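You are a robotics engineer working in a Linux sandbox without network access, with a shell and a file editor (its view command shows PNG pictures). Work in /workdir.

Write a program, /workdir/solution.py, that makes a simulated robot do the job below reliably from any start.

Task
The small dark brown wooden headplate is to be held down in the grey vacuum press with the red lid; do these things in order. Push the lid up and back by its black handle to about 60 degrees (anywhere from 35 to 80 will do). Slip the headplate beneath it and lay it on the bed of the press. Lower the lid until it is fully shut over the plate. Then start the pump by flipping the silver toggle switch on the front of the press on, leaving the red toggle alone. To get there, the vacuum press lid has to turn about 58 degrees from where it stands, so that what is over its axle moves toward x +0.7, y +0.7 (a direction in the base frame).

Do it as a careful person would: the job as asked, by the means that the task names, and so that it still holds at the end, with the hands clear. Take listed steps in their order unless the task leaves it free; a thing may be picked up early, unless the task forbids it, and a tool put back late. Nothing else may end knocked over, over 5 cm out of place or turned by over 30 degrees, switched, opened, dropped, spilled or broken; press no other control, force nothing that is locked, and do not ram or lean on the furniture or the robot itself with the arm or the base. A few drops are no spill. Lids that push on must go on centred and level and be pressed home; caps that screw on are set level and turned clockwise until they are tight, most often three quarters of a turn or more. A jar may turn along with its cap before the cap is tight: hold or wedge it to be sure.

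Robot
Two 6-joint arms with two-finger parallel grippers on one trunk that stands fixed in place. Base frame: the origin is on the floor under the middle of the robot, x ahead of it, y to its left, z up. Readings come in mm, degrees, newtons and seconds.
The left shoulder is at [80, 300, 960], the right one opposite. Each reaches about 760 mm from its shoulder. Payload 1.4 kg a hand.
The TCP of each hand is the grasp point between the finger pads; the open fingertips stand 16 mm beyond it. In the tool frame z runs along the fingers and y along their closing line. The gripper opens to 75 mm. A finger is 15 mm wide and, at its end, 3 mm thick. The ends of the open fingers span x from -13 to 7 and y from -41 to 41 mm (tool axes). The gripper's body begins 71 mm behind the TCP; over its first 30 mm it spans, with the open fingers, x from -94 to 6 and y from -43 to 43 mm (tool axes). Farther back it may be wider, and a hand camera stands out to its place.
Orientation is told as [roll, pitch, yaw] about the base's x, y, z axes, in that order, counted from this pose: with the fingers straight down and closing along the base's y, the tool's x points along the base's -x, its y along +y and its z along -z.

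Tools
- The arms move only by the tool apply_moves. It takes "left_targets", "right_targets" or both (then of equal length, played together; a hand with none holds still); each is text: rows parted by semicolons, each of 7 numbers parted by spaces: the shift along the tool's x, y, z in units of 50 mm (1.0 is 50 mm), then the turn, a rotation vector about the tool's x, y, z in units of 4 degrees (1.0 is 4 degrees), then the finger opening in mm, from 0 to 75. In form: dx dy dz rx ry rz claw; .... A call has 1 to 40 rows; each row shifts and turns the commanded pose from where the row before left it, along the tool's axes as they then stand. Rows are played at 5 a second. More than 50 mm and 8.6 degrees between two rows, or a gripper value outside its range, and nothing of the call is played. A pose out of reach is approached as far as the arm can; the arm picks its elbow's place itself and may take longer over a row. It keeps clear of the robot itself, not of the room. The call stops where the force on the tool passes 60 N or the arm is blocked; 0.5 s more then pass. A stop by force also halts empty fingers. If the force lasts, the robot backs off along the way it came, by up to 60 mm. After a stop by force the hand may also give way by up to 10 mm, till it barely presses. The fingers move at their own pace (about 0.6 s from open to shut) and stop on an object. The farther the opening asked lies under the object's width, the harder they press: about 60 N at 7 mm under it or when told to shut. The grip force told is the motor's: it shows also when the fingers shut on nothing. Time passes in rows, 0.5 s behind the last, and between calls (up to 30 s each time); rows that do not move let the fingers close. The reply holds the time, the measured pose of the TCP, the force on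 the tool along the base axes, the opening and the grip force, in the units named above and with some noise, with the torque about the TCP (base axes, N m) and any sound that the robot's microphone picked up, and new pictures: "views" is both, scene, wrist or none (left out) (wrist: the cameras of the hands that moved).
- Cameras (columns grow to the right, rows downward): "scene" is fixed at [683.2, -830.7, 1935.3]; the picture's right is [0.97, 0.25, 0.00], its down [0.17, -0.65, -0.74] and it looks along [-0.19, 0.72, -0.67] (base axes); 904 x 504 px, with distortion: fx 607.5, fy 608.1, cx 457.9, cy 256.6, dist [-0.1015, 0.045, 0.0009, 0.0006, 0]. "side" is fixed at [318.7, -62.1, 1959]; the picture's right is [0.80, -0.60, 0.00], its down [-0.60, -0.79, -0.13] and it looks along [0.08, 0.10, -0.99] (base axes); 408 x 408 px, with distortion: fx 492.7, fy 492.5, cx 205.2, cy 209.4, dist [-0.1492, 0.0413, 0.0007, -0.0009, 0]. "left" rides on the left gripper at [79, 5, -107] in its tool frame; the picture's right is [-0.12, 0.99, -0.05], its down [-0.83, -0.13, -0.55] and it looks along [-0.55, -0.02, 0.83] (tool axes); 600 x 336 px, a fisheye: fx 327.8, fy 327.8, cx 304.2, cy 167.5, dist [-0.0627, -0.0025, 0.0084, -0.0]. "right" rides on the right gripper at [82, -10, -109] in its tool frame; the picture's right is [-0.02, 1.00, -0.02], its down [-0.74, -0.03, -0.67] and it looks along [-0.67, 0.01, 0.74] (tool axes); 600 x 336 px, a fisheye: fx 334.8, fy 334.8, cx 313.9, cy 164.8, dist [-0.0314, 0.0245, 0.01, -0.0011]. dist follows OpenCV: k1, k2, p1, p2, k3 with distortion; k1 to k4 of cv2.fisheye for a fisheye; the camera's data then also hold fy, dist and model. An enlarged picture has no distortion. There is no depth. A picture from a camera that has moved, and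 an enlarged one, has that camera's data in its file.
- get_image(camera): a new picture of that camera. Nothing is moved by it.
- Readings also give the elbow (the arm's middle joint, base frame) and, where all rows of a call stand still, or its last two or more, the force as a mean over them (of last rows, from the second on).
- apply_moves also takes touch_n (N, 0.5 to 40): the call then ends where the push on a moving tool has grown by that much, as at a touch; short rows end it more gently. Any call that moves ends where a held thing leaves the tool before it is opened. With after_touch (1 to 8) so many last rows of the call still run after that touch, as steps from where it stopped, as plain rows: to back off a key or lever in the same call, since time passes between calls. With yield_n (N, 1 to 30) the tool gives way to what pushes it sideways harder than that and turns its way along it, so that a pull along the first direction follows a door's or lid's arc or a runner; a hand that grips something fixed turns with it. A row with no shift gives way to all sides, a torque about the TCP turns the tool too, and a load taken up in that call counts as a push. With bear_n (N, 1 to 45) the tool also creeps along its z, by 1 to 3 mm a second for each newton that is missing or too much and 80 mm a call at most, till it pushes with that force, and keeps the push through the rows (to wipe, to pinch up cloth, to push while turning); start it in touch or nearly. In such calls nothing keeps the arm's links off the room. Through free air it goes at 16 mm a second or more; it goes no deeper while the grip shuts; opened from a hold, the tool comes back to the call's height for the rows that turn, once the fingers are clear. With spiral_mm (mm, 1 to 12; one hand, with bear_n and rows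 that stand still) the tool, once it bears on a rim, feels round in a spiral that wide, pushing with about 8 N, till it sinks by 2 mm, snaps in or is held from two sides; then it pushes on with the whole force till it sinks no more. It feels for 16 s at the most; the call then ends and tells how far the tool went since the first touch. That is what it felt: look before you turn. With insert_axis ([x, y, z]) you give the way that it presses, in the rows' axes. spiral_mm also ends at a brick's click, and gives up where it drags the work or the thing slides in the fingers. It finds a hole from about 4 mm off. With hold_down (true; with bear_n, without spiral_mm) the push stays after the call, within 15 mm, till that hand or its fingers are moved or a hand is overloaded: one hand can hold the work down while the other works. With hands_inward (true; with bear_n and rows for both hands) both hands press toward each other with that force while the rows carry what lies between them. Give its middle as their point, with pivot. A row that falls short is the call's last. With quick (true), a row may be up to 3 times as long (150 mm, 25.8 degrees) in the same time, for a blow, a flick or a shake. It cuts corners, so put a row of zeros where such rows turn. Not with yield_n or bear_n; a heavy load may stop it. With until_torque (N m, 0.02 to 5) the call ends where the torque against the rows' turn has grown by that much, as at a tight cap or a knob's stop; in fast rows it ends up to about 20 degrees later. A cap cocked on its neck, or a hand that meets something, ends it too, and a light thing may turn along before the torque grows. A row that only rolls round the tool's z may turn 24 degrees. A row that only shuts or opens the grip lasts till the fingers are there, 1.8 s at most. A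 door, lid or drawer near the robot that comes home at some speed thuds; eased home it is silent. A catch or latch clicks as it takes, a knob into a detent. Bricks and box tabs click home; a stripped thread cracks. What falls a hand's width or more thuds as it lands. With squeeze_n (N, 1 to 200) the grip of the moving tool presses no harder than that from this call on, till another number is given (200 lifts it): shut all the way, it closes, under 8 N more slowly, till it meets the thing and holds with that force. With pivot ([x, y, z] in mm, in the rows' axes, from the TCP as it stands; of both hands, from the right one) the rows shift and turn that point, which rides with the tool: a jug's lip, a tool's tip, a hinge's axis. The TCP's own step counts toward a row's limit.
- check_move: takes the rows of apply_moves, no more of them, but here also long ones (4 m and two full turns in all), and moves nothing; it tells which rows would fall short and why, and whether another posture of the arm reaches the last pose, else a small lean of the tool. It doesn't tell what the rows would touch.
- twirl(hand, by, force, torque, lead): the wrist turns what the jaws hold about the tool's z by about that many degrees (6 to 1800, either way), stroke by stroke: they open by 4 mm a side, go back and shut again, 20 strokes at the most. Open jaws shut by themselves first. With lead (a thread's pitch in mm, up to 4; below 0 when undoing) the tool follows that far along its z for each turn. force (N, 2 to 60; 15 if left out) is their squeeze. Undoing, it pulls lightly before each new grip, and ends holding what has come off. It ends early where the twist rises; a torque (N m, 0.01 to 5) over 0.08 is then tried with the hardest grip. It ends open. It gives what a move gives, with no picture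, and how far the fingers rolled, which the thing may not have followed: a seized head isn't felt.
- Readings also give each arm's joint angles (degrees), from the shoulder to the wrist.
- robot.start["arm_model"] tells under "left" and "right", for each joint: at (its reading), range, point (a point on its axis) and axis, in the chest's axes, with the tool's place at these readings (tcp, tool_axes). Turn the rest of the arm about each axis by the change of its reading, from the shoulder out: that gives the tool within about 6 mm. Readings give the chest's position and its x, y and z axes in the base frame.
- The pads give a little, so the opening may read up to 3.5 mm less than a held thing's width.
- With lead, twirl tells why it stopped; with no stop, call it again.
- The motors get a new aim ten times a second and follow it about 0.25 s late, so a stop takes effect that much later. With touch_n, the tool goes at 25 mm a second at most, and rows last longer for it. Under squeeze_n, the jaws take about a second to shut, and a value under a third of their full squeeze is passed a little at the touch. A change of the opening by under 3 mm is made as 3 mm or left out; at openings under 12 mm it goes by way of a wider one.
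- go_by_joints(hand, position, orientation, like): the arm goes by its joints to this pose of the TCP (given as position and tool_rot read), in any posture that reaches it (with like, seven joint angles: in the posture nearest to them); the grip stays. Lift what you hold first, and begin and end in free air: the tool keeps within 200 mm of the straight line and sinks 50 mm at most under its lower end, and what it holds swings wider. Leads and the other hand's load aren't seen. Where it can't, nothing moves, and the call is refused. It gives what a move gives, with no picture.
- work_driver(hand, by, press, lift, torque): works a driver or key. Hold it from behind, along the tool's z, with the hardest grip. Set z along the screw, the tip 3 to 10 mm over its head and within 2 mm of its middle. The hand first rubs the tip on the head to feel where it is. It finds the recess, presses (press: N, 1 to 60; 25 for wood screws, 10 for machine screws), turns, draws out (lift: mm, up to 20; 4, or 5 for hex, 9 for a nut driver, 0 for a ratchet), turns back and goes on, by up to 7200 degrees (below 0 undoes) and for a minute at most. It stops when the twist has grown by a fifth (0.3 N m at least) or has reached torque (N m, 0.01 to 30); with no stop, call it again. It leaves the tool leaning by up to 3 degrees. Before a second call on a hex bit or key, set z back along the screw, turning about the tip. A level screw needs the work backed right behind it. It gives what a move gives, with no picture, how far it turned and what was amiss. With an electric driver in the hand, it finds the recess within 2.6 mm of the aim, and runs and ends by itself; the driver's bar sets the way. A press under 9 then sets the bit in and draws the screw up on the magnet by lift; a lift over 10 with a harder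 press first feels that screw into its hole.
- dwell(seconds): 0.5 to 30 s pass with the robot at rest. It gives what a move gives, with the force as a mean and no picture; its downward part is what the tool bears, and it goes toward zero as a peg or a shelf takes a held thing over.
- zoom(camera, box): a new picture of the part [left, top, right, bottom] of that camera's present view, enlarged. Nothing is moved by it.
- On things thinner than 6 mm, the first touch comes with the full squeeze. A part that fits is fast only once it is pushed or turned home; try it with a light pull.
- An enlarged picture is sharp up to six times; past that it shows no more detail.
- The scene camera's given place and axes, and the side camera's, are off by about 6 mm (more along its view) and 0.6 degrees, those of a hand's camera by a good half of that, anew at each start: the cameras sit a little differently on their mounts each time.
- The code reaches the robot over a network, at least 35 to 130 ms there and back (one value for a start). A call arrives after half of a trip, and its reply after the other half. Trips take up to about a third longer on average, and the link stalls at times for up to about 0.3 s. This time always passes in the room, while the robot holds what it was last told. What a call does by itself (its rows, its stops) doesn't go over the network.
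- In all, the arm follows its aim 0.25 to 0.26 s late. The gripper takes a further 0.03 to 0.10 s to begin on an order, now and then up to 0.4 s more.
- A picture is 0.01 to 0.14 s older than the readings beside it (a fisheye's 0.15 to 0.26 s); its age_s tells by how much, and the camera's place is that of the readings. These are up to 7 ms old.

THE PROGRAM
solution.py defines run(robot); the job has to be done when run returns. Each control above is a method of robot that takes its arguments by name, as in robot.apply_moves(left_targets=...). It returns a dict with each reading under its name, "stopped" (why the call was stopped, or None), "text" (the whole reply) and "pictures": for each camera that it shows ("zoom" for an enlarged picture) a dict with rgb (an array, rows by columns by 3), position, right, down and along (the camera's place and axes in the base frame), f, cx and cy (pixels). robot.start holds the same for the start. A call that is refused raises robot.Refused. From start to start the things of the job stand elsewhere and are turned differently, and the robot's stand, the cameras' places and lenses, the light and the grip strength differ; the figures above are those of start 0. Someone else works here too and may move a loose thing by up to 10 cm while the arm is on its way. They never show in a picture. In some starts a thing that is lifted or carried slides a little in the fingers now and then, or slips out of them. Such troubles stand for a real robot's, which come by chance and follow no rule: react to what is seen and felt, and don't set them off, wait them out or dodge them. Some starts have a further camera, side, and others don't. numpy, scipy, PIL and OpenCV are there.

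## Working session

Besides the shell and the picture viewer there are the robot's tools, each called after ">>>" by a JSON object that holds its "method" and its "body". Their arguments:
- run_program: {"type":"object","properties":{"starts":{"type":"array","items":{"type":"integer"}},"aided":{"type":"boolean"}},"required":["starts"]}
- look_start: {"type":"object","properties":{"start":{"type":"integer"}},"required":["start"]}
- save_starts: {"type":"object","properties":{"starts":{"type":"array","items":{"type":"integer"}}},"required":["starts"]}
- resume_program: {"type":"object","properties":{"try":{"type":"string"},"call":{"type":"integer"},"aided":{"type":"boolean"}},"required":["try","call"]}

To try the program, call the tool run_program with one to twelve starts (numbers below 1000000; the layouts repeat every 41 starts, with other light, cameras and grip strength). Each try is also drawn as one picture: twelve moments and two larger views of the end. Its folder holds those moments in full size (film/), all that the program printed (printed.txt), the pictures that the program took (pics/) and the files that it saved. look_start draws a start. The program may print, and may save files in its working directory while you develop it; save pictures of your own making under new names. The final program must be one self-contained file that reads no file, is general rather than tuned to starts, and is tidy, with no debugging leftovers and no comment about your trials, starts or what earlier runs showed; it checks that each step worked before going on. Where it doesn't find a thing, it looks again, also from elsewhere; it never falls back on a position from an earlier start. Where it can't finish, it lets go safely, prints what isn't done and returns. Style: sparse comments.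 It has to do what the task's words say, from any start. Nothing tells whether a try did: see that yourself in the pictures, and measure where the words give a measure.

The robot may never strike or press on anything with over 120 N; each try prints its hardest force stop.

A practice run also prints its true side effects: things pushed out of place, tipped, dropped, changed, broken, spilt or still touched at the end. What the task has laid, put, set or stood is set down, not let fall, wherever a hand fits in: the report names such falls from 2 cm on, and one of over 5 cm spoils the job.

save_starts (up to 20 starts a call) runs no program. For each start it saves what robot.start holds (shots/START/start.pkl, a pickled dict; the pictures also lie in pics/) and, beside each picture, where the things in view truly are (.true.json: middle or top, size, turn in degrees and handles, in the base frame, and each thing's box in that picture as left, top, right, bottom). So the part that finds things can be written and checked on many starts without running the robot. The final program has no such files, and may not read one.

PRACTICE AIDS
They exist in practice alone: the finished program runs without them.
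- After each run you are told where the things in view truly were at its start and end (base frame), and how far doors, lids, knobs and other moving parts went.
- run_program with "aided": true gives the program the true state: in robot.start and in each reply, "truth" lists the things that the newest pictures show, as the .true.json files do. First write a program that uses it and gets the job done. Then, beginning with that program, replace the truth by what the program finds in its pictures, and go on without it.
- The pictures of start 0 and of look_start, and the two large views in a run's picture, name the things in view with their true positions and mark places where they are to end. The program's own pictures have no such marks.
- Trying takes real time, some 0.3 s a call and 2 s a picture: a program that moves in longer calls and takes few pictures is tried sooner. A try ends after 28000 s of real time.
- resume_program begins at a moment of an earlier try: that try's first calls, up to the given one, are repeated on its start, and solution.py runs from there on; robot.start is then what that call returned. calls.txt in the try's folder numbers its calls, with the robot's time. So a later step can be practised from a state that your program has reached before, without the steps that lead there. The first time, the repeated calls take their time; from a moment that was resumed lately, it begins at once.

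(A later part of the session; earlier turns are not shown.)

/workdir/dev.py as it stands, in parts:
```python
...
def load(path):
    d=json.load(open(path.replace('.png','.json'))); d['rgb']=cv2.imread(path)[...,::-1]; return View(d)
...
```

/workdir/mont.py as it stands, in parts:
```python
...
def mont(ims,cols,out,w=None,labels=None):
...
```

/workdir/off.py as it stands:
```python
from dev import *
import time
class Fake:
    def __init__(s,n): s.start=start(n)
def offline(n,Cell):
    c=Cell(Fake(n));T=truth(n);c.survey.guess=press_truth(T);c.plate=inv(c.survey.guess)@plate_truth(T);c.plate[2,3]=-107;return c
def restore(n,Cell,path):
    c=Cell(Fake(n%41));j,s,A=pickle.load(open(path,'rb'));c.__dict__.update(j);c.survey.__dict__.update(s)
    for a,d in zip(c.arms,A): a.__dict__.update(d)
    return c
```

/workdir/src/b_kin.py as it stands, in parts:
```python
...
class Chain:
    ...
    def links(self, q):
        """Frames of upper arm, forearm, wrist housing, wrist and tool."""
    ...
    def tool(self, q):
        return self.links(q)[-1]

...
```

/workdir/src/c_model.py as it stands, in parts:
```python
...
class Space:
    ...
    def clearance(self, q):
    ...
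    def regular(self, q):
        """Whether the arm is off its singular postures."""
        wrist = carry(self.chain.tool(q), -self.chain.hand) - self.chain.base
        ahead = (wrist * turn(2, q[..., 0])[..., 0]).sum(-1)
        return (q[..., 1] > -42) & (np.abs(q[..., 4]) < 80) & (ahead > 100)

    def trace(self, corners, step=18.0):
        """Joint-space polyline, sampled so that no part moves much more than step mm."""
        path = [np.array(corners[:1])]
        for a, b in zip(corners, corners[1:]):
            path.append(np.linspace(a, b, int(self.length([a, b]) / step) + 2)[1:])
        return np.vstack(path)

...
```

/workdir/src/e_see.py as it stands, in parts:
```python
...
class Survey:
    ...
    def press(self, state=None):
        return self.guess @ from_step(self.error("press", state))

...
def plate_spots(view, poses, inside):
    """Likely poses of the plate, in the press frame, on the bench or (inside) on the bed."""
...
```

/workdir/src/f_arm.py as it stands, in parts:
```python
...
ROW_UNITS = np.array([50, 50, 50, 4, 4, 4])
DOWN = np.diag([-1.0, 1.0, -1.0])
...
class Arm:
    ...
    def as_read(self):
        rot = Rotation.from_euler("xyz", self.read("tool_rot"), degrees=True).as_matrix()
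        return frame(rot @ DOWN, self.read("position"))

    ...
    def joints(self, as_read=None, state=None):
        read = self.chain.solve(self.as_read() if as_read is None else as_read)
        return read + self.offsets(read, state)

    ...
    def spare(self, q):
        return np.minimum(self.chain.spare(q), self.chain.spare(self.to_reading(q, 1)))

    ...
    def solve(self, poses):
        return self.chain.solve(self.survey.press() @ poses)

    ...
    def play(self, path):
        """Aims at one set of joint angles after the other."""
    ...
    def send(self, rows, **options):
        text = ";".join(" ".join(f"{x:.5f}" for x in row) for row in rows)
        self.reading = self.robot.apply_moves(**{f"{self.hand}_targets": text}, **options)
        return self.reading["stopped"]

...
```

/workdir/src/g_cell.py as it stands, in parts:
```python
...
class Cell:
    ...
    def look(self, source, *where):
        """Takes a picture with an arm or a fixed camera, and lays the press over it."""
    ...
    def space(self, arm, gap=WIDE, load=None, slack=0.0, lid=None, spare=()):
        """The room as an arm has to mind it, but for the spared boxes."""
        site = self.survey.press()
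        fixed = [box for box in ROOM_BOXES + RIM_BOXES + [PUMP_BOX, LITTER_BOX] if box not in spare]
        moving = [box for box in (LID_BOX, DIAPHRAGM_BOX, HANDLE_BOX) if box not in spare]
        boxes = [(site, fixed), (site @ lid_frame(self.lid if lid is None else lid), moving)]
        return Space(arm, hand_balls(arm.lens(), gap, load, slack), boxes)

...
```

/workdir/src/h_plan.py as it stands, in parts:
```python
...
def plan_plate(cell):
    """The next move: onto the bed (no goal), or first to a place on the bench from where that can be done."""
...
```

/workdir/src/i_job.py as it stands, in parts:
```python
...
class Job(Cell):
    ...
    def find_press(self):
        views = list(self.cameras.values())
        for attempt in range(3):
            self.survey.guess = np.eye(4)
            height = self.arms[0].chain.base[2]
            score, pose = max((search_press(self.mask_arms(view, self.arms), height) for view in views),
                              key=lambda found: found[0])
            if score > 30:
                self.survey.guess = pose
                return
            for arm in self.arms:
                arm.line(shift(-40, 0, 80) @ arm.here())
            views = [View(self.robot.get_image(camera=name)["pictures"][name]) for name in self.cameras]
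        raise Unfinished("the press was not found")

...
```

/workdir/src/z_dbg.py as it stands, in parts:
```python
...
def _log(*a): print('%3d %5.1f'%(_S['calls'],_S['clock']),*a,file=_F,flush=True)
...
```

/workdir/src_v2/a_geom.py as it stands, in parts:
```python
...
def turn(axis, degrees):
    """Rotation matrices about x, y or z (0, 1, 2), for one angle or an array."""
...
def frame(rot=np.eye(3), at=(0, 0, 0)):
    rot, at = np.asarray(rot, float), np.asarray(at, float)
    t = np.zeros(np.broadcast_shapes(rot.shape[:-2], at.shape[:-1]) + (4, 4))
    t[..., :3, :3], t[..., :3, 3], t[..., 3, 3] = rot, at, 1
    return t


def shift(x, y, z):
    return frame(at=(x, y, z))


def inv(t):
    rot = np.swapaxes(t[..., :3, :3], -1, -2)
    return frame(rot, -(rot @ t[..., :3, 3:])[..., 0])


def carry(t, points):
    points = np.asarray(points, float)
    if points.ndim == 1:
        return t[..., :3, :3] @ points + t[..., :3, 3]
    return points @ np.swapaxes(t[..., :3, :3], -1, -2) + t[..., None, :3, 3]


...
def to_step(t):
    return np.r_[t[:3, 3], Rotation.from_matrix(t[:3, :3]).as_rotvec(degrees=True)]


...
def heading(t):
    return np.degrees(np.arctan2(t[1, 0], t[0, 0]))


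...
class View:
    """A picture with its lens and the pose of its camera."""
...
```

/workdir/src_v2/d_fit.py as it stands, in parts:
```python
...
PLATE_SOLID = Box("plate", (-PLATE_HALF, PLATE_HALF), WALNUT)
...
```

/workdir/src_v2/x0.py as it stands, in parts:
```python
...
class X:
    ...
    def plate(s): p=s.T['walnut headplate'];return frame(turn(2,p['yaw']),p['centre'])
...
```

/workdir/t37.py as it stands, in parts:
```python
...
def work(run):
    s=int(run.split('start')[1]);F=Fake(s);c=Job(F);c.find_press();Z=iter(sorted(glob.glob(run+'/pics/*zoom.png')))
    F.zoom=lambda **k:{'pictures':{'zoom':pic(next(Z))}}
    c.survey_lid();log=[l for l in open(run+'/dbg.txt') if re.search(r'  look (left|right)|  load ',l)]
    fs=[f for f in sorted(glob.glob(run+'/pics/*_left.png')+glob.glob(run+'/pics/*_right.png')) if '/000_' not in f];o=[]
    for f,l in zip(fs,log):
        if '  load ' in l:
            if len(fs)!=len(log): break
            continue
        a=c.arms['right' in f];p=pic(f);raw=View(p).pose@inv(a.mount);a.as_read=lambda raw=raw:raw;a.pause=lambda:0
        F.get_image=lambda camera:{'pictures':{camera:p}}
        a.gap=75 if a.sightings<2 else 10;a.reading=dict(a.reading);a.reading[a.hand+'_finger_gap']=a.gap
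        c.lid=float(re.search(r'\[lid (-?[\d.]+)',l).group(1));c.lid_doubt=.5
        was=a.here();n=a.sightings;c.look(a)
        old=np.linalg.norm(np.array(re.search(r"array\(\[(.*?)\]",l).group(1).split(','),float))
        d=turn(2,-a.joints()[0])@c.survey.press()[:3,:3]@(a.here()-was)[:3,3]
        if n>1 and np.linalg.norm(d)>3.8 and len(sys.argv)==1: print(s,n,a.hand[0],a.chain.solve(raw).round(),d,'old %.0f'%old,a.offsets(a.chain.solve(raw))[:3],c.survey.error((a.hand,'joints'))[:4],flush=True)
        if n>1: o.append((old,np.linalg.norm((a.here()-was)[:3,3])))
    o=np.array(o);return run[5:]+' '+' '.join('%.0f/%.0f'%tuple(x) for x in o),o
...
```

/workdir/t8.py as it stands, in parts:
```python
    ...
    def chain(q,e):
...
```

```bash
cd /workdir && for s in 8 10; do echo == $s; ./lg 019 $s 0 1000 | awk '/ plan /{n++} n==1' | grep -v "look \|settle" | sed 's/\[lid.*sw -0//' | head -34 | cut -c1-150; done
```

```text
== 8
115 205.5 plan (20.8, 'left', ([1.3, 9.2, 21.4]), ([-0.3, -0.8, -0.5]), (([-125., 278., -107.]), 69), (True,))
116 214.8 grip (0,) 0.0
118 225.6 travel left [97.4 282.5 -37.8] [24. 53. 55. 16. 15. 40.]  pl [110.2 272.5 -107.] 69]
121 227.5 plate None (([111.6, 272.5, -107.]), 69.4)  pl [110.2 272.5 -107.] 69]
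129 234.9 plate None (([111.4, 273. , -107.]), 69.3)  pl [110.2 272.5 -107.] 69]
136 242.5 push [-0. -0. -6.] at [102.7 277.4 -88.5] off [-0.5 -0. -2.8] F [-0.3 0. 5.4] 0.0  pl [110.2 272.5 -107.] 69]
137 245.1 push [-0. 0. -6.] at [103.3 275.6 -89.3] off [4.1 -1.9 -2.2] F [4.4 -1.1 7.6] 0.0  pl [110.2 272.5 -107.] 69]
138 247.9 push [-0.6 0. -6.] at [102.9 275.3 -89.3] off [-0.4 -2.1 -1.2] F [-8.8 4.3 6.9] 0.0  pl [110.2 272.5 -107.] 69]
139 250.7 push [-1.3 0. -6.] at [102.7 274.1 -89.3] off [3.4 -3.4 -0.6] F [2.7 -0.8 7.2] 0.0  pl [110.2 272.5 -107.] 69]
140 251.7 push [-2. 0. -6.] at [101.6 274. -89.4] off [2.4 -3.6 -0.5] F [-1.3 1.1 6.4] 0.0  pl [110.2 272.5 -107.] 69]
141 252.5 push [-2.2 0. -6.] at [101.7 273.9 -89.2] off [2.4 -3.6 -0.2] F [2.2 -1. 6.7] 0.0  pl [110.2 272.5 -107.] 69]
142 253.8 push [-3. 0.1 -6.] at [100.4 273.9 -90.3] off [1.1 -3.6 -1.2] F [-4.1 2. 6.4] 0.0  pl [110.2 272.5 -107.] 69]
143 254.6 push [-3.1 0.1 -6.] at [100.7 273.8 -89.9] off [1.4 -3.8 -0.3] F [1.2 1. 7.] 0.0  pl [110.2 272.5 -107.] 69]
144 255.8 push [-4. 0.1 -6.] at [98.7 273.6 -89.7] off [-0.6 -4. -0.] F [8.2 -1.7 7.2] 0.0  pl [110.2 272.5 -107.] 69]
145 257.8 push [-4. 0.1 -6.] at [96.9 273.7 -90.] off [1.6 -3.9 -0.3] F [5.3 -1.4 7.9] 0.0  pl [110.2 272.5 -107.] 69]
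146 258.6 push [-4.5 0.1 -6.] at [96. 273.2 -89.9] off [0.7 -4.4 -0.1] F [7.5 -2.3 7.1] 0.0  pl [110.2 272.5 -107.] 69]
147 259.8 push [-5.5 0.1 -6.] at [92.9 272.4 -90.] off [-2.4 -5.2 -0.3] F [7.5 -2.6 7.3] 0.0  pl [110.2 272.5 -107.] 69]
148 263.2 push [-5.3 0.1 -6.] at [86.9 271.6 -89.7] off [-0.4 -6.1 0.2] F [6. -1.8 8.] 0.0  pl [110.2 272.5 -107.] 69]
149 265.4 push [-4.9 0.1 -6.] at [80.1 271.5 -89.2] off [0.8 -6.5 0.6] F [6.8 -1.9 7.3] 0.0  pl [110.2 272.5 -107.] 69]
150 267.4 push [-5.2 0.1 -6.] at [67.4 271.2 -88.6] off [0.2 -7. 0.8] F [7.2 -2.5 7.2] 0.0  pl [110.2 272.5 -107.] 69]
151 269.6 push [-5.3 0.1 -6.] at [46.4 274.8 -101.4] off [-0.8 -3.8 -12.5] F [11.3 -3.2 4.9] 0.0  pl [69.3 287.2 -83.] 73]
151 269.6 BACK_OFF cpu 29  pl [69.3 287.2 -83.] 73]
152 271.3 push [0. 0. 0.] at [50.7 275.8 -98.8] off [4.3 1. 2.5] F [-10.2 4.1 0.5] 0.0  pl [69.3 287.2 -83.] 73]
153 272.7 out [47.2 277.4 -81.4]  pl [70.8 287.2 -83.] 73]
153 272.7 LOAD_PLATE cpu 29  pl [70.8 287.2 -83.] 73]
157 283.2 travel left [-383.7 407.2 114.7] [0. -31. 104. 75. 0. 0.]  pl [79.2 284.2 -84.] 73]
158 283.2 plate False (([111.4, 273. , -107.]), 69.3)  pl [79.2 284.2 -84.] 73]
159 283.2 plate False (([111.4, 273. , -107.]), 69.3)  pl [79.2 284.2 -84.] 73]
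160 289.7 travel left [-243.8 383. 13.3] [16. -13. 119. 39. -1. -5.]  pl [79.2 284.2 -84.] 73]
161 291.1 grip (75.0,) 75.2
163 292.2 plate False (([111.4, 273. , -107.]), 69.3)  pl [79.2 284.2 -84.] 73]
164 299.0 travel left [-106. 190.1 113.1] [-2. 12. 103. -3. -9. 93.]  pl [79.2 284.2 -84.] 73]
166 300.1 plate False (([111.4, 273. , -107.]), 69.3)  pl [79.2 284.2 -84.] 73]
167 304.4 travel left [2.3 347.9 15.1] [18. 23. 103. -3. -11. 99.]  pl [79.2 284.2 -84.] 73]
== 10
 67 133.4 plan (12.2, 'right', ([-6.3, 3.6, 22.5]), ([0.7, -0.2, -0.7]), (([-50., 278., -107.]), 5), (True,))
 68 146.2 grip (0,) 0.0
 70 157.8 travel right [0.1 257.5 -36.1] [25. 50. 52. 37. 30. -0.]  pl [14.2 254.4 -107.] -175]
 74 160.6 plate None (([11.3, 254.7, -107.]), 5.0)  pl [14.2 254.4 -107.] -175]
 80 166.6 plate None (([12.1, 255. , -107.]), 4.9)  pl [14.2 254.4 -107.] -175]
 87 174.3 push [-0. -0. -6.] at [5.7 259.6 -87.4] off [0.2 1.6 -2.9] F [-3.2 -2.4 5.] 0.0  pl [14.2 254.4 -107.] -175]
 88 176.2 push [-0. 0. -6.] at [6.2 259.4 -87.5] off [3.9 0.3 -1.6] F [5.4 2.3 6.8] 0.0  pl [14.2 254.4 -107.] -175]
 89 177.2 push [-0.6 0.2 -6.] at [5.4 260.2 -87.5] off [2. 1.4 -0.8] F [2.6 1.3 6.8] 0.0  pl [14.2 254.4 -107.] -175]
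 90 178.5 push [-0.7 0.3 -6.] at [4.2 262.4 -87.7] off [1.9 3.2 -0.7] F [4.7 2.2 6.9] 0.0  pl [14.2 254.4 -107.] -175]
 91 180.1 push [-0.8 0.3 -6.] at [0. 263.5 -87.5] off [0.9 3.2 -0.2] F [5.2 2.7 6.8] 0.0  pl [14.2 254.4 -107.] -175]
 92 181.9 push [-0.7 0.3 -6.] at [-5.9 266.5 -87.6] off [2.3 3.4 -0.2] F [4.8 2. 6.] 0.0  pl [14.2 254.4 -107.] -175]
 93 183.7 push [-0.8 0.3 -6.] at [-18.1 271. -87.8] off [1.7 3.6 -0.3] F [4.2 2.1 7.4] 0.0  pl [14.2 254.4 -107.] -175]
 94 185.6 push [-0.9 0.3 -6.] at [-37. 279.2 -87.2] off [1.7 4.9 0.4] F [4.9 3.3 6.7] 0.0  pl [14.2 254.4 -107.] -175]
 95 187.2 push [-0.8 0.3 -6.] at [-49.6 282.4 -87.1] off [1.8 3.3 0.3] F [6.6 4.8 7.1] 0.0  pl [14.2 254.4 -107.] -175]
 96 188.5 push [-0.8 0.3 -6.] at [-53. 284.4 -87.2] off [1.6 4.2 0.] F [5. 3.2 7.2] 0.0  pl [14.2 254.4 -107.] -175]
 97 190.0 push [-0.9 0.3 -6.] at [-64.6 284.3 -99.6] off [-8. 3.3 -12.4] F [7.3 4.7 4.6] 0.0  pl [14.2 254.4 -107.] -175]
 97 190.0 BACK_OFF cpu 24  pl [14.2 254.4 -107.] -175]
 98 191.0 push [0. 0. 0.] at [-64. 284.5 -99.4] off [0.6 0.2 0.3] F [-1.6 -1.9 0.1] 0.0  pl [14.2 254.4 -107.] -175]
 99 192.5 out [-65.9 283.8 -69.9]  pl [14.2 254.4 -107.] -175]
 99 192.5 LOAD_PLATE cpu 24  pl [14.2 254.4 -107.] -175]
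103 203.9 travel right [-349.7 40.1 104.6] [-1. -30. 103. 75. -1. -1.]  pl [14.2 254.4 -107.] -175]
104 203.9 plate True (([11.5, 253.2, -107.]), 5.4)  pl [14.2 254.4 -107.] -175]
```

```bash
cd /workdir && for r in 019_start10 019_start6 018_start17 018_start28 013_start22 012_start1; do echo == $r; grep -h " plan \|plate True\|slipped\|BACK_OFF" runs/$r/dbg.txt | sed 's/array//g; s/\[lid.*sw -0//; s/  */ /g' | cut -c1-130; done; cat > t43.py <<'EOF'
from off import *
from h_plan import *
np.set_printoptions(precision=2,suppress=True,linewidth=200)
for s in (1,6,8,10,17,22,28):
    c=offline(s,Cell);c.lid=40 if s==8 else 53;m=plan_plate(c);T=c.plate@m.grip
    sh=carry(inv(c.survey.press()),m.arm.chain.base);d=c.plate[:3,3]-sh
    print(s,m.arm.hand,c.plate[:2,3].round(),'hd %.0f'%heading(c.plate),'reach dir %.0f dist %.0f'%(np.degrees(np.arctan2(d[1],d[0])),np.hypot(*d[:2])),'tool x,y,z up',T[2,:3])
EOF
python t43.py
```

```text
== 019_start10
 67 133.4 plate True (([ 11.2, 253.5, -107. ]), 5.3) pl [ 14.2 254.4 -107. ] -175]
 67 133.4 plan (12.2, 'right', ([-6.3, 3.6, 22.5]), ([ 0.7, -0.2, -0.7]), (([ -50., 278., -107.]), 5), (True,))
 97 190.0 BACK_OFF cpu 24 pl [ 14.2 254.4 -107. ] -175]
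104 203.9 plate True (([ 11.5, 253.2, -107. ]), 5.4) pl [ 14.2 254.4 -107. ] -175]
104 203.9 plan (12.3, 'right', ([-24.7, 2.4, 23.3]), ([ 0.7, -0.1, -0.8]), (([ -50., 278., -107.]), 5), (True,))
143 276.3 plate True (([ -40.4, 284.8, -107. ]), 7.1) pl [ -37.6 285.9 -107. ] -173]
143 276.3 plan (0.5, 'right', ([-37.9, 0. , 12.4]), ([ 0.7, 0. , -0.7]), None, (False,))
188 349.8 plate True (([-13.3, -0.3, 7. ]), 1.7) pl [-12.8 -0.1 7. ] -180]
271 474.3 BACK_OFF cpu 63 [lid 0.0 sw 50 pl [-12.8 -0.1 7. ] -180]
== 019_start6
 72 121.1 plate True (([ 124.1, 270.8, -107. ]), 68.8) pl [ 124.2 271.2 -107. ] -111]
 72 121.1 plan (11.6, 'left', ([ 1.2, 2.8, 23.8]), ([-0.5, -0.3, -0.8]), (([ 50., 278., -107.]), 69), (True,))
105 179.8 plate True (([ 55.3, 270. , -107. ]), 73.5) pl [ 55.1 270.5 -107. ] -107]
105 179.8 plan (-0.0, 'left', ([38.6, -0. , 11.3]), ([-0.8, 0. , -0.6]), None, (False,))
142 259.7 plate True (([-0.3, 14.5, 7. ]), 150.3) pl [-0.7 15. 7. ] -31]
184 326.6 BACK_OFF cpu 41 pl [-0.7 15. 7. ] -31]
189 331.9 BACK_OFF cpu 49 pl [-0.7 15. 7. ] -31]
189 331.9 BACK_OFF cpu 57 pl [-0.7 15. 7. ] -31]
189 331.9 BACK_OFF cpu 64 pl [-0.7 15. 7. ] -31]
189 331.9 BACK_OFF cpu 71 pl [-0.7 15. 7. ] -31]
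189 331.9 BACK_OFF cpu 71 pl [-0.7 15. 7. ] -31]
189 331.9 BACK_OFF cpu 78 pl [-0.7 15. 7. ] -31]
189 331.9 BACK_OFF cpu 78 pl [-0.7 15. 7. ] -31]
189 331.9 BACK_OFF cpu 85 pl [-0.7 15. 7. ] -31]
189 331.9 BACK_OFF cpu 85 pl [-0.7 15. 7. ] -31]
189 331.9 BACK_OFF cpu 92 pl [-0.7 15. 7. ] -31]
== 018_start17
 70 134.8 plate True (([ -2.4, 275.9, -107. ]), 68.6) pl [ -1.3 276.4 -107. ] -111]
 70 134.8 plan (23.4, 'right', ([-0.8, 5.2, 23.3]), ([ 0.3, -0.6, -0.8]), (([-125., 278., -107.]), 69), (True,))
109 210.7 plate True (([-112.4, 274.5, -107. ]), 65.3) pl [-111.4 275.1 -107. ] -115]
109 210.7 plan (8.4, 'right', ([-34.2, 0. , 13.8]), ([ 0.3, 0. , -1. ]), (([-100., 278., -107.]), 5), (False,))
149 278.1 plate True (([ -98.1, 280.1, -107. ]), 5.8) pl [ -96.5 280.5 -107. ] -174]
149 278.1 plan (0.0, 'right', ([-22.6, 0. , 11.3]), ([ 0.8, 0. , -0.6]), None, (False,))
182 336.9 plate True (([ 5.9, -1.4, 7. ]), 0.9) pl [ 3. -0.6 7. ] -179]
269 464.6 BACK_OFF cpu 56 [lid 0.0 sw 50 pl [ 3. -0.6 7. ] -179]
== 018_start28
 75 154.1 plate True (([ 90.5, 286.7, -107. ]), 60.5) pl [ 87.2 288.3 -107. ] -123]
 75 154.1 plan (22.8, 'right', ([-6.9, 10.8, 18.3]), ([ 0.1, -0.9, -0.4]), (([-125., 278., -107.]), 60), (True,))
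120 251.1 plate True (([-124.7, 281.4, -107. ]), 68.9) pl [-124.7 282.1 -107. ] -111]
120 251.1 plan (9.7, 'right', ([-34.2, 0. , 13.8]), ([ 0.3, 0. , -1. ]), (([-125., 278., -107.]), -6), (False,))
160 319.8 plate True (([-121. , 280.2, -107. ]), 174.3) pl [-122.7 280.1 -107. ] 174]
160 319.8 plan (0.0, 'right', ([38.6, -0. , 11.3]), ([-0.8, 0. , -0.6]), None, (False,))
198 392.9 plate True (([ 9.3, -2.1, 7. ]), 179.1) pl [ 8. -0.3 7. ] -180]
307 548.0 BACK_OFF cpu 57 [lid 0.0 sw 50 pl [ 8. -0.3 7. ] -180]
== 013_start22
 75 115.5 plate True (([ 29.9, 275.2, -107. ]), 81.5) pl [ 29.5 275.9 -107. ] -98]
 75 115.5 plan (23.4, 'left', ([ 1.6, 12.4, 18.7]), ([-0.5, -0.6, -0.7]), (([-150., 278., -107.]), 82), (True,))
 84 149.8 plate True (([ 30.1, 275. , -107. ]), 81.4) pl [ 29.5 275.9 -107. ] -98]
 84 149.8 plan (23.3, 'left', ([ 3.3, 8.7, 21.4]), ([-0.4, -0.7, -0.5]), (([-150., 278., -107.]), 81), (True,))
122 215.3 plate True (([ 1.3, 284.6, -107. ]), 91.7) pl [ 0.7 285.5 -107. ] -88]
122 215.3 plan (9.5, 'left', ([39.9, -0. , 6.2]), ([-1. , 0. , -0.2]), (([-100., 278., -107.]), -178), (False,))
163 293.9 plate True (([-101.2, 277.6, -107. ]), -179.0) pl [-102.5 277.6 -106. ] 1]
163 293.9 plan (0.0, 'right', ([22.6, -0. , 11.3]), ([-0.8, 0. , -0.6]), None, (False,))
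194 349.6 plate True (([-10. , -4.4, 7. ]), 0.3) pl [-10.1 -4.3 7. ] -0]
267 448.3 BACK_OFF cpu 56 [lid 0.0 sw 50 pl [-10.1 -4.3 7. ] -0]
== 012_start1
105 137.8 plate True (([ 13.4, 249.2, -107. ]), 13.4) pl [ 12.6 248.6 -107. ] 13]
105 137.8 plan (17.1, 'left', ([-0.6, 3. , 23.8]), ([-0.2, -0.5, -0.8]), (([ -75., 292., -107.]), 13), (True,))
134 182.6 plate True (([ -72.7, 288.5, -107. ]), 13.2) pl [ -73.7 288. -107. ] 13]
134 182.6 plan (5.4, 'left', ([-23.2, 0. , 9.8]), ([ 0.9, 0. , -0.4]), None, (False,))
172 245.1 plate True (([-10.2, 18.1, 7. ]), 170.6) pl [-11.1 17.9 7. ] -10]
218 293.9 BACK_OFF cpu 22 pl [-11.1 17.9 7. ] -10]
301 379.3 BACK_OFF cpu 25 [lid 0.0 sw 50 pl [-11.1 17.9 7. ] -10]
1 left [ 13. 249.] hd 13 reach dir -32 dist 488 tool x,y,z up [-0.47  0.27 -0.84]
6 left [124. 271.] hd -111 reach dir -53 dist 379 tool x,y,z up [-0.47  0.27 -0.84]
8 left [111. 272.] hd 69 reach dir -24 dist 682 tool x,y,z up [-0.73  0.42 -0.54]
10 right [ 13. 254.] hd -174 reach dir 23 dist 603 tool x,y,z up [-0.65 -0.38 -0.66]
17 right [ -3. 276.] hd -111 reach dir 25 dist 602 tool x,y,z up [-0.66  0.   -0.75]
22 left [ 29. 276.] hd -98 reach dir -32 dist 688 tool x,y,z up [-0.73  0.42 -0.54]
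28 right [ 87. 289.] hd -123 reach dir 20 dist 720 tool x,y,z up [-0.45  0.78 -0.42]
```

```bash
cd /workdir && grep -h " stroke" runs/019_start6/dbg.txt runs/019_start10/dbg.txt runs/019_start45/dbg.txt runs/018_start2*/dbg.txt; cat > t44.py <<'EOF'
from off import *
from i_job import *
np.set_printoptions(precision=1,suppress=True,linewidth=200)
c=restore(6,Job,'runs/019_start6/s189.pkl');a=c.arms[0];q=a.joints();sp=c.space(a,0)
print(q,a.chain.solve(a.as_read()),a.spare(q),sp.regular(q),sp.clearance(q),carry(a.chain.tool(q),-a.chain.hand)-a.chain.base)
EOF
python t44.py; ./lg 019 49 55 40 | cut -c1-150 | head -32
```

```text
  6   7.3  stroke left [ -0.1   8.   -5.  -40.   90. ] [ 60.   8.  60. -70.  90.] 17.2
 13  25.2  stroke left [ -0.1   8.    0.  -40.   90. ] [ 60.   8.  60. -70.  90.] 17.6
144 259.7  stroke left [ 58.8   8.   63.  -70.   90. ] [  0.   8.  13. -30.  90.] 12.8
  6   8.2  stroke right [ -0.   0.  -3.   5. -90.] [ 56.   0.  27.   5. -90.] 9.3
 13  24.5  stroke right [  0.   0.  -3.   5. -90.] [ 54.   0.  27.   5. -90.] 8.5
190 349.8  stroke right [ 53.1   0.   24.    5.  -90. ] [  0.   0.  44.   5. -90.] 7.6
  6   8.2  stroke right [ -0.  16. -17. -15.  90.] [ 39.  16.   3. -25.  90.] 11.1
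 13  26.4  stroke right [ -0.1  16.  -12.  -20.   90. ] [ 40.  16.   3. -20.  90.] 10.8
 72 121.4  stroke None
191 344.3  stroke right [ 39.9  16.    3.  -20.   90. ] [  0.  16.  23. -20.  90.] 13.3
  6   8.1  stroke right [ -0.1   0.   -5.   10.  -90. ] [ 50.   0.  15.  10. -90.] 9.2
 13  23.9  stroke right [ -0.   0.  -5.  10. -90.] [ 50.   0.  15.  10. -90.] 8.3
103 192.5  stroke right [ 49.1   0.   15.   10.  -90. ] [  0.   0.  35.  10. -90.] 9.0
  6   8.3  stroke right [ -0.   0.  -5. -10.  90.] [ 50.   0.  15. -10.  90.] 7.6
 13  24.9  stroke right [  0.   0.  -5. -10.  90.] [ 50.   0.  15. -10.  90.] 7.6
154 290.0  stroke right [ 48.9   0.   18.  -10.   90. ] [  0.   0.  38. -10.  90.] 8.2
  6   8.1  stroke right [ -0.1   0.   -1.    5.  -90. ] [ 52.   0.  24.   5. -90.] 7.3
 13  24.3  stroke right [ -0.1   0.   -3.    5.  -90. ] [ 54.   0.  27.   5. -90.] 8.9
200 392.9  stroke right [ 54.2   0.   27.  -15.   90. ] [  0.   0.  47. -15.  90.] 9.2
[-22.2  62.4  15.3  58.9 -71.   35.1] [-22.5  59.5  19.3  56.5 -70.7  36.7] 0.036637203308409 True 37.018592655180704 [ 492.1 -200.4  179.3]
 55 103.3 TEXT ['left hand out of reach, approached as far as the arm can: row 2 (row 2: joint 3 at its end (1 is at the shoulder); short by 5.0 mm an
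 55 103.3 out [-53.7 18.3 206.9] [lid 40.4 sw -0 pl [110.2 272.5 -107.] 69]
 55 103.3 OPEN_LID cpu 9 [lid 40.4 sw -0 pl [110.2 272.5 -107.] 69]
 56 103.3 look side lid 40.3/0.4 [lid 40.4 sw -0 pl [110.2 272.5 -107.] 69]
 57 103.3 look scene lid 40.4/0.4 [lid 40.4 sw -0 pl [110.2 272.5 -107.] 69]
 57 103.3 stroke None
 57 103.3 LOAD_PLATE cpu 11 [lid 40.4 sw -0 pl [110.2 272.5 -107.] 69]
 58 103.3 look side lid 40.3/0.4 [lid 40.4 sw -0 pl [110.2 272.5 -107.] 69]
 59 103.3 look scene lid 40.4/0.4 [lid 40.4 sw -0 pl [110.2 272.5 -107.] 69]
 60 115.1 TEXT ['heard: thud']
 61 118.5 TEXT ['left hand out of reach, approached as far as the arm can: row 14 (row 14: joint 4 at its end (1 is at the shoulder); short by 9.0 mm 
 61 118.5 travel left [-366.6 394.5 127.6] [1. -17. 91. 84. 0. 5.] [lid -0.0 sw -0 pl [110.2 272.5 -107.] 69]
 62 118.5 look side lid -0.3/0.5 [lid -0.0 sw -0 pl [110.2 272.5 -107.] 69]
 62 118.5 plate False None [lid -0.0 sw -0 pl [110.2 272.5 -107.] 69]
 63 118.5 look scene lid -0.0/0.4 [lid -0.0 sw -0 pl [110.2 272.5 -107.] 69]
 63 118.5 plate False None [lid -0.0 sw -0 pl [110.2 272.5 -107.] 69]
 64 124.8 travel left [-188. 400.3 54.1] [14. 4. 93. 58. -10. 38.] [lid -0.0 sw -0 pl [110.2 272.5 -107.] 69]
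 65 126.2 grip (75.0,) 74.5
 67 127.2 look left lid -0.0/0.4 ('jump', ([0.2, -1.6, -0.7]), ([-1.4, 0.2, 0.3, -5.5, -0.8, -7.])) [lid -0.0 sw -0 pl [110.2 272.5 -107.] 69]
 67 127.2 plate False None [lid -0.0 sw -0 pl [110.2 272.5 -107.] 69]
 68 132.9 travel left [-382.1 406.4 107.] [0. -30. 105. 74. -0. 0.] [lid -0.0 sw -0 pl [110.2 272.5 -107.] 69]
 70 142.9 travel right [-347.4 56.5 126.3] [48. 29. 76. 8. 18. -85.] [lid -0.0 sw -0 pl [110.2 272.5 -107.] 69]
 72 144.0 look right lid -0.0/0.4 ('jump', ([-4.2, 7.3, 12.2]), ([0. , -0. , 0. , -3.1, 0. , 0.9])) [lid -0.0 sw -0 pl [110.2 272.5 -107.] 69]
 73 147.7 travel right [-273.5 27.1 106.2] [39. 43. 61. 7. -8. -97.] [lid -0.0 sw -0 pl [110.2 272.5 -107.] 69]
 75 148.8 look right lid -0.0/0.4 ('jump', ([-0.9, 2.5, 1.2]), ([-0.1, -0.2, 0. , -3.2, 0.2, 0.7])) [lid -0.0 sw -0 pl [110.2 272.5 -107.] 69]
 77 159.9 travel right [-811.1 -16.9 108.3] [0. -29. 104. 74. 0. -1.] [lid -0.0 sw -0 pl [110.2 272.5 -107.] 69]
 78 166.5 travel left [-115.8 310.5 1.4] [14. 26. 77. 49. -12. -23.] [lid -0.0 sw -0 pl [110.2 272.5 -107.] 69]
 80 167.6 look left lid -0.0/0.4 ('jump', ([0.6, -3.5, -0.1]), ([-1.4, 0.2, 0.4, -5.2, -0.7, -7.])) [lid -0.0 sw -0 pl [110.2 272.5 -107.] 69]
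 80 167.6 plate False None [lid -0.0 sw -0 pl [110.2 272.5 -107.] 69]
 81 172.8 travel left [-257.4 234.3 0.2] [-10. 20. 83. 64. -29. -69.] [lid -0.0 sw -0 pl [110.2 272.5 -107.] 69]
 83 173.8 look left lid 0.1/0.4 ('jump', ([1.6, 0.4, 0.3]), ([-1.4, 0.3, 0.6, -5. , -1.1, -7.5])) [lid -0.0 sw -0 pl [110.2 272.5 -107.] 69]
 83 173.8 plate False None [lid -0.0 sw -0 pl [110.2 272.5 -107.] 69]
```

```bash
cd /workdir && grep -h "out of reach" runs/01[89]_*/dbg.txt | cut -c1-420; cat mont.py; ls runs/019_start49/f*.jpg | wc -l; grep -n "fit" runs/019_start49/dbg.txt | tail -22
```

```text
159 240.8    TEXT ['left hand out of reach, approached as far as the arm can: row 2 (row 2: joint 3 at its end (1 is at the shoulder); short by 5.0 mm and 0.0 degrees)']
 55 103.3    TEXT ['left hand out of reach, approached as far as the arm can: row 2 (row 2: joint 3 at its end (1 is at the shoulder); short by 5.0 mm and 0.0 degrees)']
 61 118.5    TEXT ['left hand out of reach, approached as far as the arm can: row 14 (row 14: joint 4 at its end (1 is at the shoulder); short by 9.0 mm and 2.0 degrees)']
  3   5.2    TEXT ['left hand out of reach, approached as far as the arm can: row 1 (row 1: joint 4 at its end (1 is at the shoulder); short by 9.0 mm and 0.0 degrees)']
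105 188.3    TEXT ['left hand out of reach, approached as far as the arm can: row 5 (row 5: the arm is stretched; short by 12.0 mm and 2.0 degrees)']
import cv2,numpy as np,sys
def mont(ims,cols,out,w=None,labels=None):
    ims=[cv2.imread(i) if isinstance(i,str) else i for i in ims]
    if w is None: w=max(i.shape[1] for i in ims)
    ims=[cv2.resize(i,(w,int(i.shape[0]*w/i.shape[1])),interpolation=cv2.INTER_AREA if w<i.shape[1] else cv2.INTER_CUBIC) for i in ims]
    h=max(i.shape[0] for i in ims)
    rows=(len(ims)+cols-1)//cols
    M=np.zeros((rows*h,cols*w,3),np.uint8)
    for k,i in enumerate(ims):
        i=i.copy()
        if labels: cv2.putText(i,str(labels[k]),(4,18),0,0.6,(0,255,255),2)
        M[k//cols*h:k//cols*h+i.shape[0],k%cols*w:k%cols*w+w]=i
    cv2.imwrite(out,M)
19
14: 10  19.3    fit 5 hand 0.75 79 |p| 0.9
15: 10  19.3    fit 5 press 0.96 323 |p| 2.7
18: 13  24.2    fit 6 hand 0.54 59 |p| 0.1
19: 13  24.2    fit 6 press 0.97 232 |p| 2.0
25: 19  38.8    fit 7 press 0.90 279 |p| 0.7
28: 23  42.2    fit 8 press 0.85 266 |p| 3.3
64: 56 103.3    fit 9 press 0.89 285 |p| 5.0
66: 57 103.3    fit 10 press 0.94 460 |p| 0.4
70: 58 103.3    fit 11 press 0.92 291 |p| 0.3
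72: 59 103.3    fit 12 press 0.94 460 |p| 0.2
77: 62 118.5    fit 13 press 0.41 150 |p| 0.1
78: 62 118.5    fit 13 press 0.89 344 |p| 0.3
80: 62 118.5    fit 13 plate 0.64 29 |p| 0.4
82: 63 118.5    fit 14 press 0.98 610 |p| 0.6
84: 63 118.5    fit 14 plate 0.45 9 |p| 0.3
88: 67 127.2    fit 15 press 1.00 116 |p| 1.2
93: 72 144.0    fit 16 hand 0.69 72 |p| 1.8
94: 72 144.0    fit 16 press 0.99 292 |p| 1.1
97: 75 148.8    fit 17 hand 0.59 65 |p| 0.4
98: 75 148.8    fit 17 press 0.96 282 |p| 1.6
102: 80 167.6    fit 18 press 0.97 236 |p| 1.9
106: 83 173.8    fit 19 press 0.97 249 |p| 2.2
```

```bash
cd /workdir && python -c "
from mont import *
mont(['runs/019_start49/f%03d.jpg'%i for i in (13,15,18,19)],2,'v/a.png',600,[13,15,18,19])"; python -c "
import cv2;print(cv2.imread('/workdir/v/a.png').shape)"
```

```text
(1200, 1200, 3)
```

View /workdir/v/a.png

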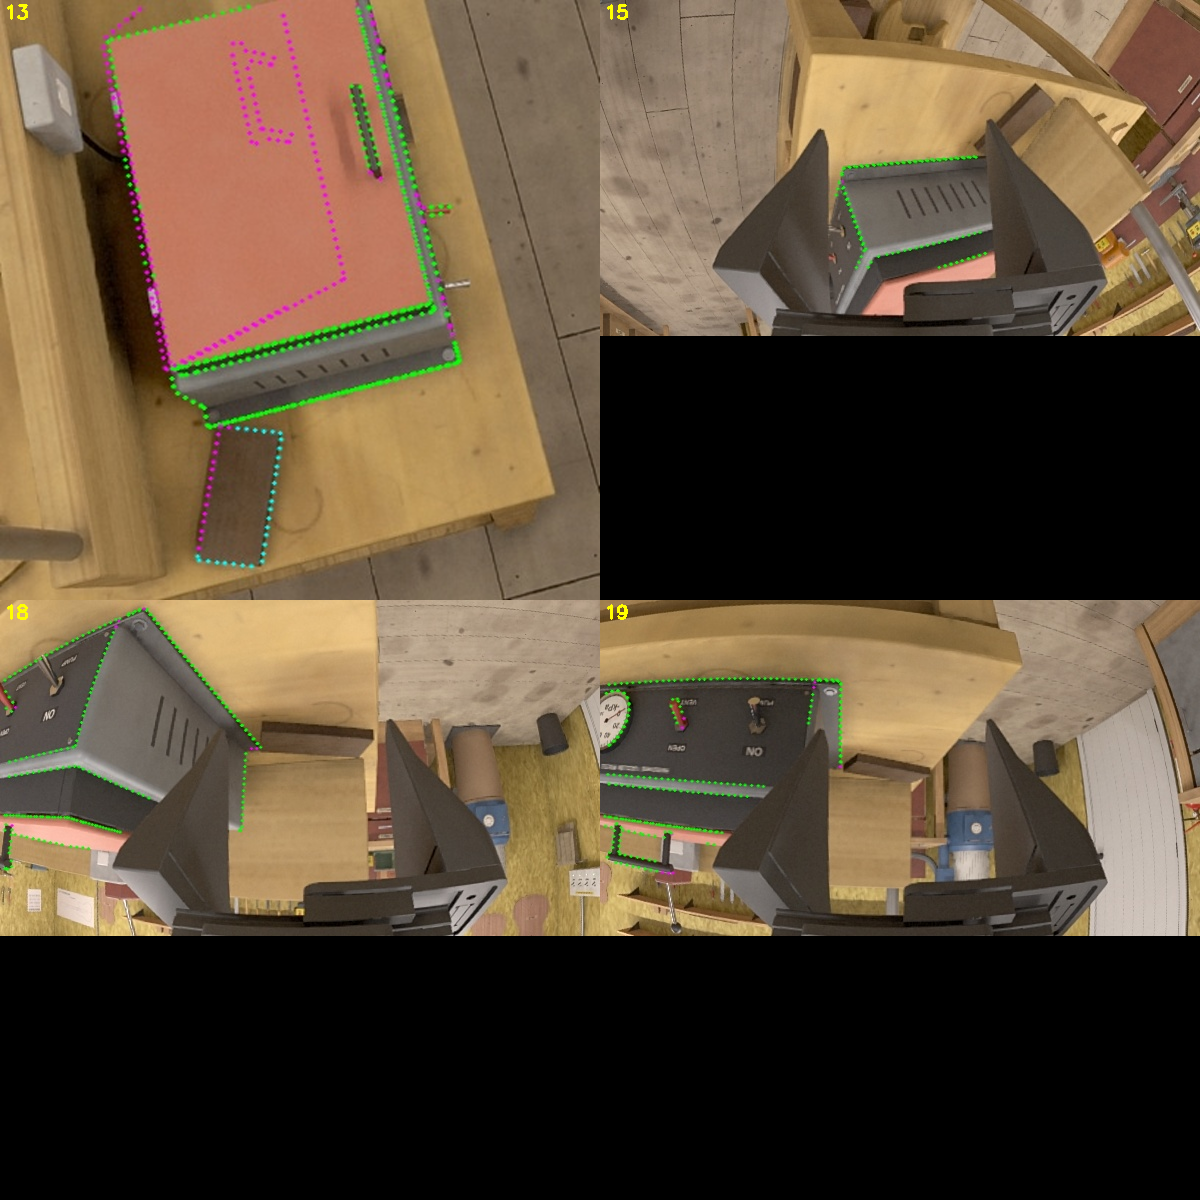

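```bash
cd /workdir && ls runs/019_start49/pics runs/019_start49/*.pkl | tr '\n' ' '; cat > t45.py <<'EOF'
from off import *
from i_job import *
import e_see
from mont import mont
np.set_printoptions(precision=1,suppress=True,linewidth=200)
def pic(f):
    d=json.load(open(f.replace('.png','.json')));d['rgb']=cv2.imread(f)[...,::-1];return d
run='runs/019_start49';c=restore(49,Job,run+'/s083.pkl');ims=[]
_r=e_see.rectangles
def rr(value,shown,*a):
    ims.append(cv2.cvtColor((np.clip((value-np.median(value[shown]) if shown.any() else value)*120+100,0,255)*shown).astype(np.uint8),8));return _r(value,shown,*a)
e_see.rectangles=rr
for f in sorted(glob.glob(run+'/pics/*_left.png'))[-3:]:
    a=c.arms[0];p=pic(f);raw=View(p).pose@inv(a.mount);a.as_read=lambda raw=raw:raw;a.pause=lambda:0
    c.robot.get_image=lambda camera:{'pictures':{camera:p}}
    sight=c.look(a);press=sight[1](c.survey.state)
    for sp in plate_spots(sight[0],{'press':press,'lid':press},False)+[frame(turn(2,69),(110,272,-107))]:
        fit,_,pose=c.trace(sight,PLATE_SOLID,sp,np.array([7,7,0,0,0,6]));print(f[-12:],sp[:2,3],heading(sp),'->',pose[:2,3],heading(pose),fit.share,fit.found.sum())
mont(ims[::2],3,'v/a.png',300)
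EOF
python t45.py
```

```text
runs/019_start49/s053.pkl runs/019_start49/s057.pkl runs/019_start49/s083.pkl  runs/019_start49/pics: 000_left.json 000_left.png 000_right.json 000_right.png 000_scene.json 000_scene.png 000_side.json 000_side.png 001_zoom.json 001_zoom.png 002_zoom.json 002_zoom.png 006_zoom.json 006_zoom.png 007_zoom.json 007_zoom.png 012_left.json 012_left.png 016_left.json 016_left.png 023_left.json 023_left.png 028_left.json 028_left.png 071_zoom.json 071_zoom.png 072_zoom.json 072_zoom.png 073_zoom.json 073_zoom.png 074_zoom.json 074_zoom.png 078_zoom.json 078_zoom.png 079_zoom.json 079_zoom.png 084_left.json 084_left.png 091_right.json 091_right.png 094_right.json 094_right.png 101_left.json 101_left.png 104_left.json 104_left.png 084_left.png [ 92. 288.] 22.500000000000004 -> [ 91.9 287.8] 22.352275387422054 0.21875 7
084_left.png [132. 308.] 165.0 -> [131.4 306.2] 163.0560457690881 0.2368421052631579 9
084_left.png [ 96. 336.] 135.0 -> [ 96.2 336.2] 135.38575885180524 0.16666666666666666 6
084_left.png [110. 272.] 69.0 -> [110.4 275.5] 69.52984338481532 0.9259259259259258 25
101_left.png [ 88. 280.] 59.99999999999999 -> [ 93.7 277.6] 57.42994205505259 0.1738840829439695 9
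101_left.png [124. 308.] 172.5 -> [124.  307.4] 171.6317483837158 0.08823529411764705 3
101_left.png [ 80. 236.] 119.99999999999999 -> [ 80.2 236.1] 119.77491343538765 0.054016967166224915 2
101_left.png [110. 272.] 69.0 -> [110.1 273.3] 69.34788827200947 0.9211490737199558 47
104_left.png [112. 296.] 0.0 -> [111.9 296. ] -0.17981867260025283 0.03846153846153847 1
104_left.png [ 76. 268.] 59.99999999999999 -> [ 76.7 267.5] 60.065107795902954 0.02936787975767706 1
104_left.png [ 72. 224.] 14.999999999999998 -> [ 72.  224.1] 15.057091934918677 0.23809523809523817 5
104_left.png [110. 272.] 69.0 -> [112.6 274.1] 69.21063225145107 0.8529411764705882 29
```

View /workdir/v/a.png

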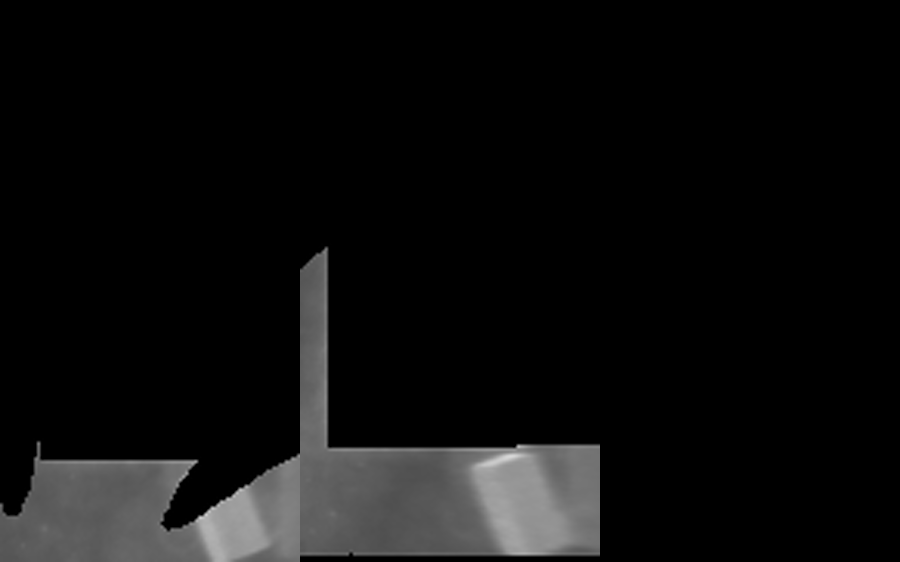

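```bash
cd /workdir && cat > src/y4.py <<'EOF'
def _run(robot):
    job=Job(robot);arm=job.arms[0];ch=arm.chain
    def probe(tag,C):
        o=[]
        for q in ((0,60,13.76,0,0,0),(50,100,13.76,20,0,0),(-40,20,13.76,60,0,0),(0,60,13.76,80,60,0),(0,90,13.76,-60,-60,0)):
            T=ch.tool(np.array(q,float));L=ch.links(np.array(q,float));T=frame(at=30*L[0][:3,2])@T
            r=robot.check_move(left_targets=' '.join('%.5f'%x for x in np.r_[to_step(inv(C)@T)/ROW_UNITS,75]))
            o.append(re.findall(r'short by [\d.]+ mm and [\d.]+',r['text']) or r['text'][:300])
        _log(tag,o,to_step(inv(C)@arm.as_read()))
    probe('start',arm.as_read())
    probe('nominal',frame(DOWN,(400,300,890)))
    C=arm.as_read();T=ch.tool(np.array([10,10,80,30,10,10.]));arm.play([arm.joints(T)]);probe('moved',arm.aim)
    T=arm.aim;e=Rotation.from_matrix(T[:3,:3]@DOWN).as_euler('xyz',degrees=True)
    arm.reading=robot.go_by_joints(hand='left',position=T[:3,3].tolist(),orientation=e.tolist());_log(arm.reading['text'])
    probe('gbj',T)
    _log(arm.send([(0,0,.5,0,0,0,75)]*4,touch_n=0.5),arm.reading['text']);probe('stop',arm.as_read())
    C=arm.as_read();_log(arm.send([(0,0,.8,0,0,0,75)]*4),arm.reading['text']);probe('out',C@shift(0,0,160));probe('outread',arm.as_read())
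    arm.send([(0,0,-.8,0,0,0,75)]*4);probe('back',C)
EOF
./mk "z_dbg y4"
```

```text
(no output)
```

>>> {"method": "run_program", "body": {"starts": [9], "aided": true}}

```text
start 9: the program ran to its end; ended at 11 s after 45 calls; force stops 0; side effects: none; picture: runs/020_start9/film.png
truly, at the start (base frame, mm): vacuum press lid middle [658.0, -340.0, 1008.0], turned to -0.0 degrees (shut 0.0, open 95.0); walnut headplate middle [567.0, -66.0, 870.0], turned -19.0 degrees; vacuum press bed top [660.0, -340.0, 977.0], turned -87.0 degrees; vacuum press pump switch middle [505.0, -218.0, 907.0], turned to -0.0 degrees (shut 0.0, open 50.0); vacuum press vent valve middle [510.0, -298.0, 907.0], turned to -0.0 degrees (shut 0.0, open 50.0); vacuum press diaphragm middle [660.0, -340.0, 1001.0], slid to -0.0 (shut 0.0, open 20.0)
truly, at the end (base frame, mm): vacuum press lid middle [658.0, -340.0, 1008.0], turned to -0.0 degrees (shut 0.0, open 95.0); walnut headplate middle [567.0, -66.0, 870.0], turned -19.0 degrees; vacuum press bed top [660.0, -340.0, 977.0], turned -87.0 degrees; vacuum press pump switch middle [505.0, -218.0, 907.0], turned to -0.0 degrees (shut 0.0, open 50.0); vacuum press vent valve middle [510.0, -298.0, 907.0], turned to -0.0 degrees (shut 0.0, open 50.0); vacuum press diaphragm middle [660.0, -340.0, 1001.0], slid to -0.0 (shut 0.0, open 20.0)
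truly, parts that move: vacuum press lid turns from 0 (shut) to 95 (open) degrees: -0 at the start, -0 to -0 on the way, -0 at the end; vacuum press pump switch turns from 0 (shut) to 50 (open) degrees: -0 at the start, -0 to -0 on the way, -0 at the end; vacuum press vent valve turns from 0 (shut) to 50 (open) degrees: -0 at the start, -0 to -0 on the way, -0 at the end; vacuum press diaphragm slides from 0 (shut) to 20 (open) mm: -0 at the start, -0 to -0 on the way, -0 at the end
```

```bash
cd /workdir && grep -v "^right_\|^chest\|^left_\|^clock" runs/020_start9/dbg.txt | sed 's/short by//g; s/mm and//g' | cut -c1-700
```

```text
  5   0.0 start [[' 54.0  10.0'], [' 49.0  6.0'], [' 83.0  12.0'], [' 74.0  16.0'], [' 15.0  5.0']] [0. 0. 0. 0. 0. 0.]
 10   0.0 nominal [[' 44.0  8.0'], [' 48.0  5.0'], [' 74.0  12.0'], [' 64.0  14.0'], [' 13.0  5.0']] [ 3.9  3.1  3.  -0.4  0.1  0. ]
 16   3.2 moved [[' 49.0  8.0'], [' 46.0  4.0'], [' 70.0  7.0'], [' 60.0  19.0'], [' 15.0  5.0']] [ 7.6 -2.3  4.6  0.   1.7 -0.4]
 17   4.5 clock: 4.5
 22   4.5 gbj [[' 49.0  8.0'], [' 45.0  4.0'], [' 70.0  7.0'], [' 59.0  18.0'], [' 14.0  6.0']] [ 7.3 -1.4  4.3  0.   1.6 -0.4]
 23   6.0    TEXT ["stopped in row 1 (left hand): the force on the tool changed by as much as was asked; the commanded pose now lies on the row's line, as far along as the tool got"]
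 23   6.0 stopped in row 1 (left hand): the force on the tool changed by as much as was asked; the commanded pose now lies on the row's line, as far along as the tool got clock: 6.0
left joints allow a turn about the tool's z of: [110.0, -130.0]
stopped in row 1 (left hand): the force on the tool changed by as much as was asked; the commanded pose now lies on the row's line, as far along as the tool got
 28   6.0 stop [[' 50.0  8.0'], [' 46.0  4.0'], [' 70.0  7.0'], [' 59.0  19.0'], [' 14.0  5.0']] [0. 0. 0. 0. 0. 0.]
 29   8.0 None clock: 8.0
left joints allow a turn about the tool's z of: [110.0, -120.0]
 34   8.0 out [[' 76.0  14.0'], [' 56.0  5.0'], [' 74.0  6.0'], [' 126.0  37.0'], [' 9.0  8.0']] [-0.3 -2.4 -4.3  0.2  0.1  0.3]
 39   8.0 outread [[' 76.0  14.0'], [' 61.0  5.0'], [' 71.0  6.0'], [' 129.0  39.0'], [' 11.0  9.0']] [0. 0. 0. 0. 0. 0.]
 45  10.4 back [[' 50.0  8.0'], [' 46.0  4.0'], [' 70.0  7.0'], [' 59.0  19.0'], [' 14.0  5.0']] [-3.4 -0.8  2.4 -0.4 -0.5 -0.2]
 45  10.4 END cpu 0
```

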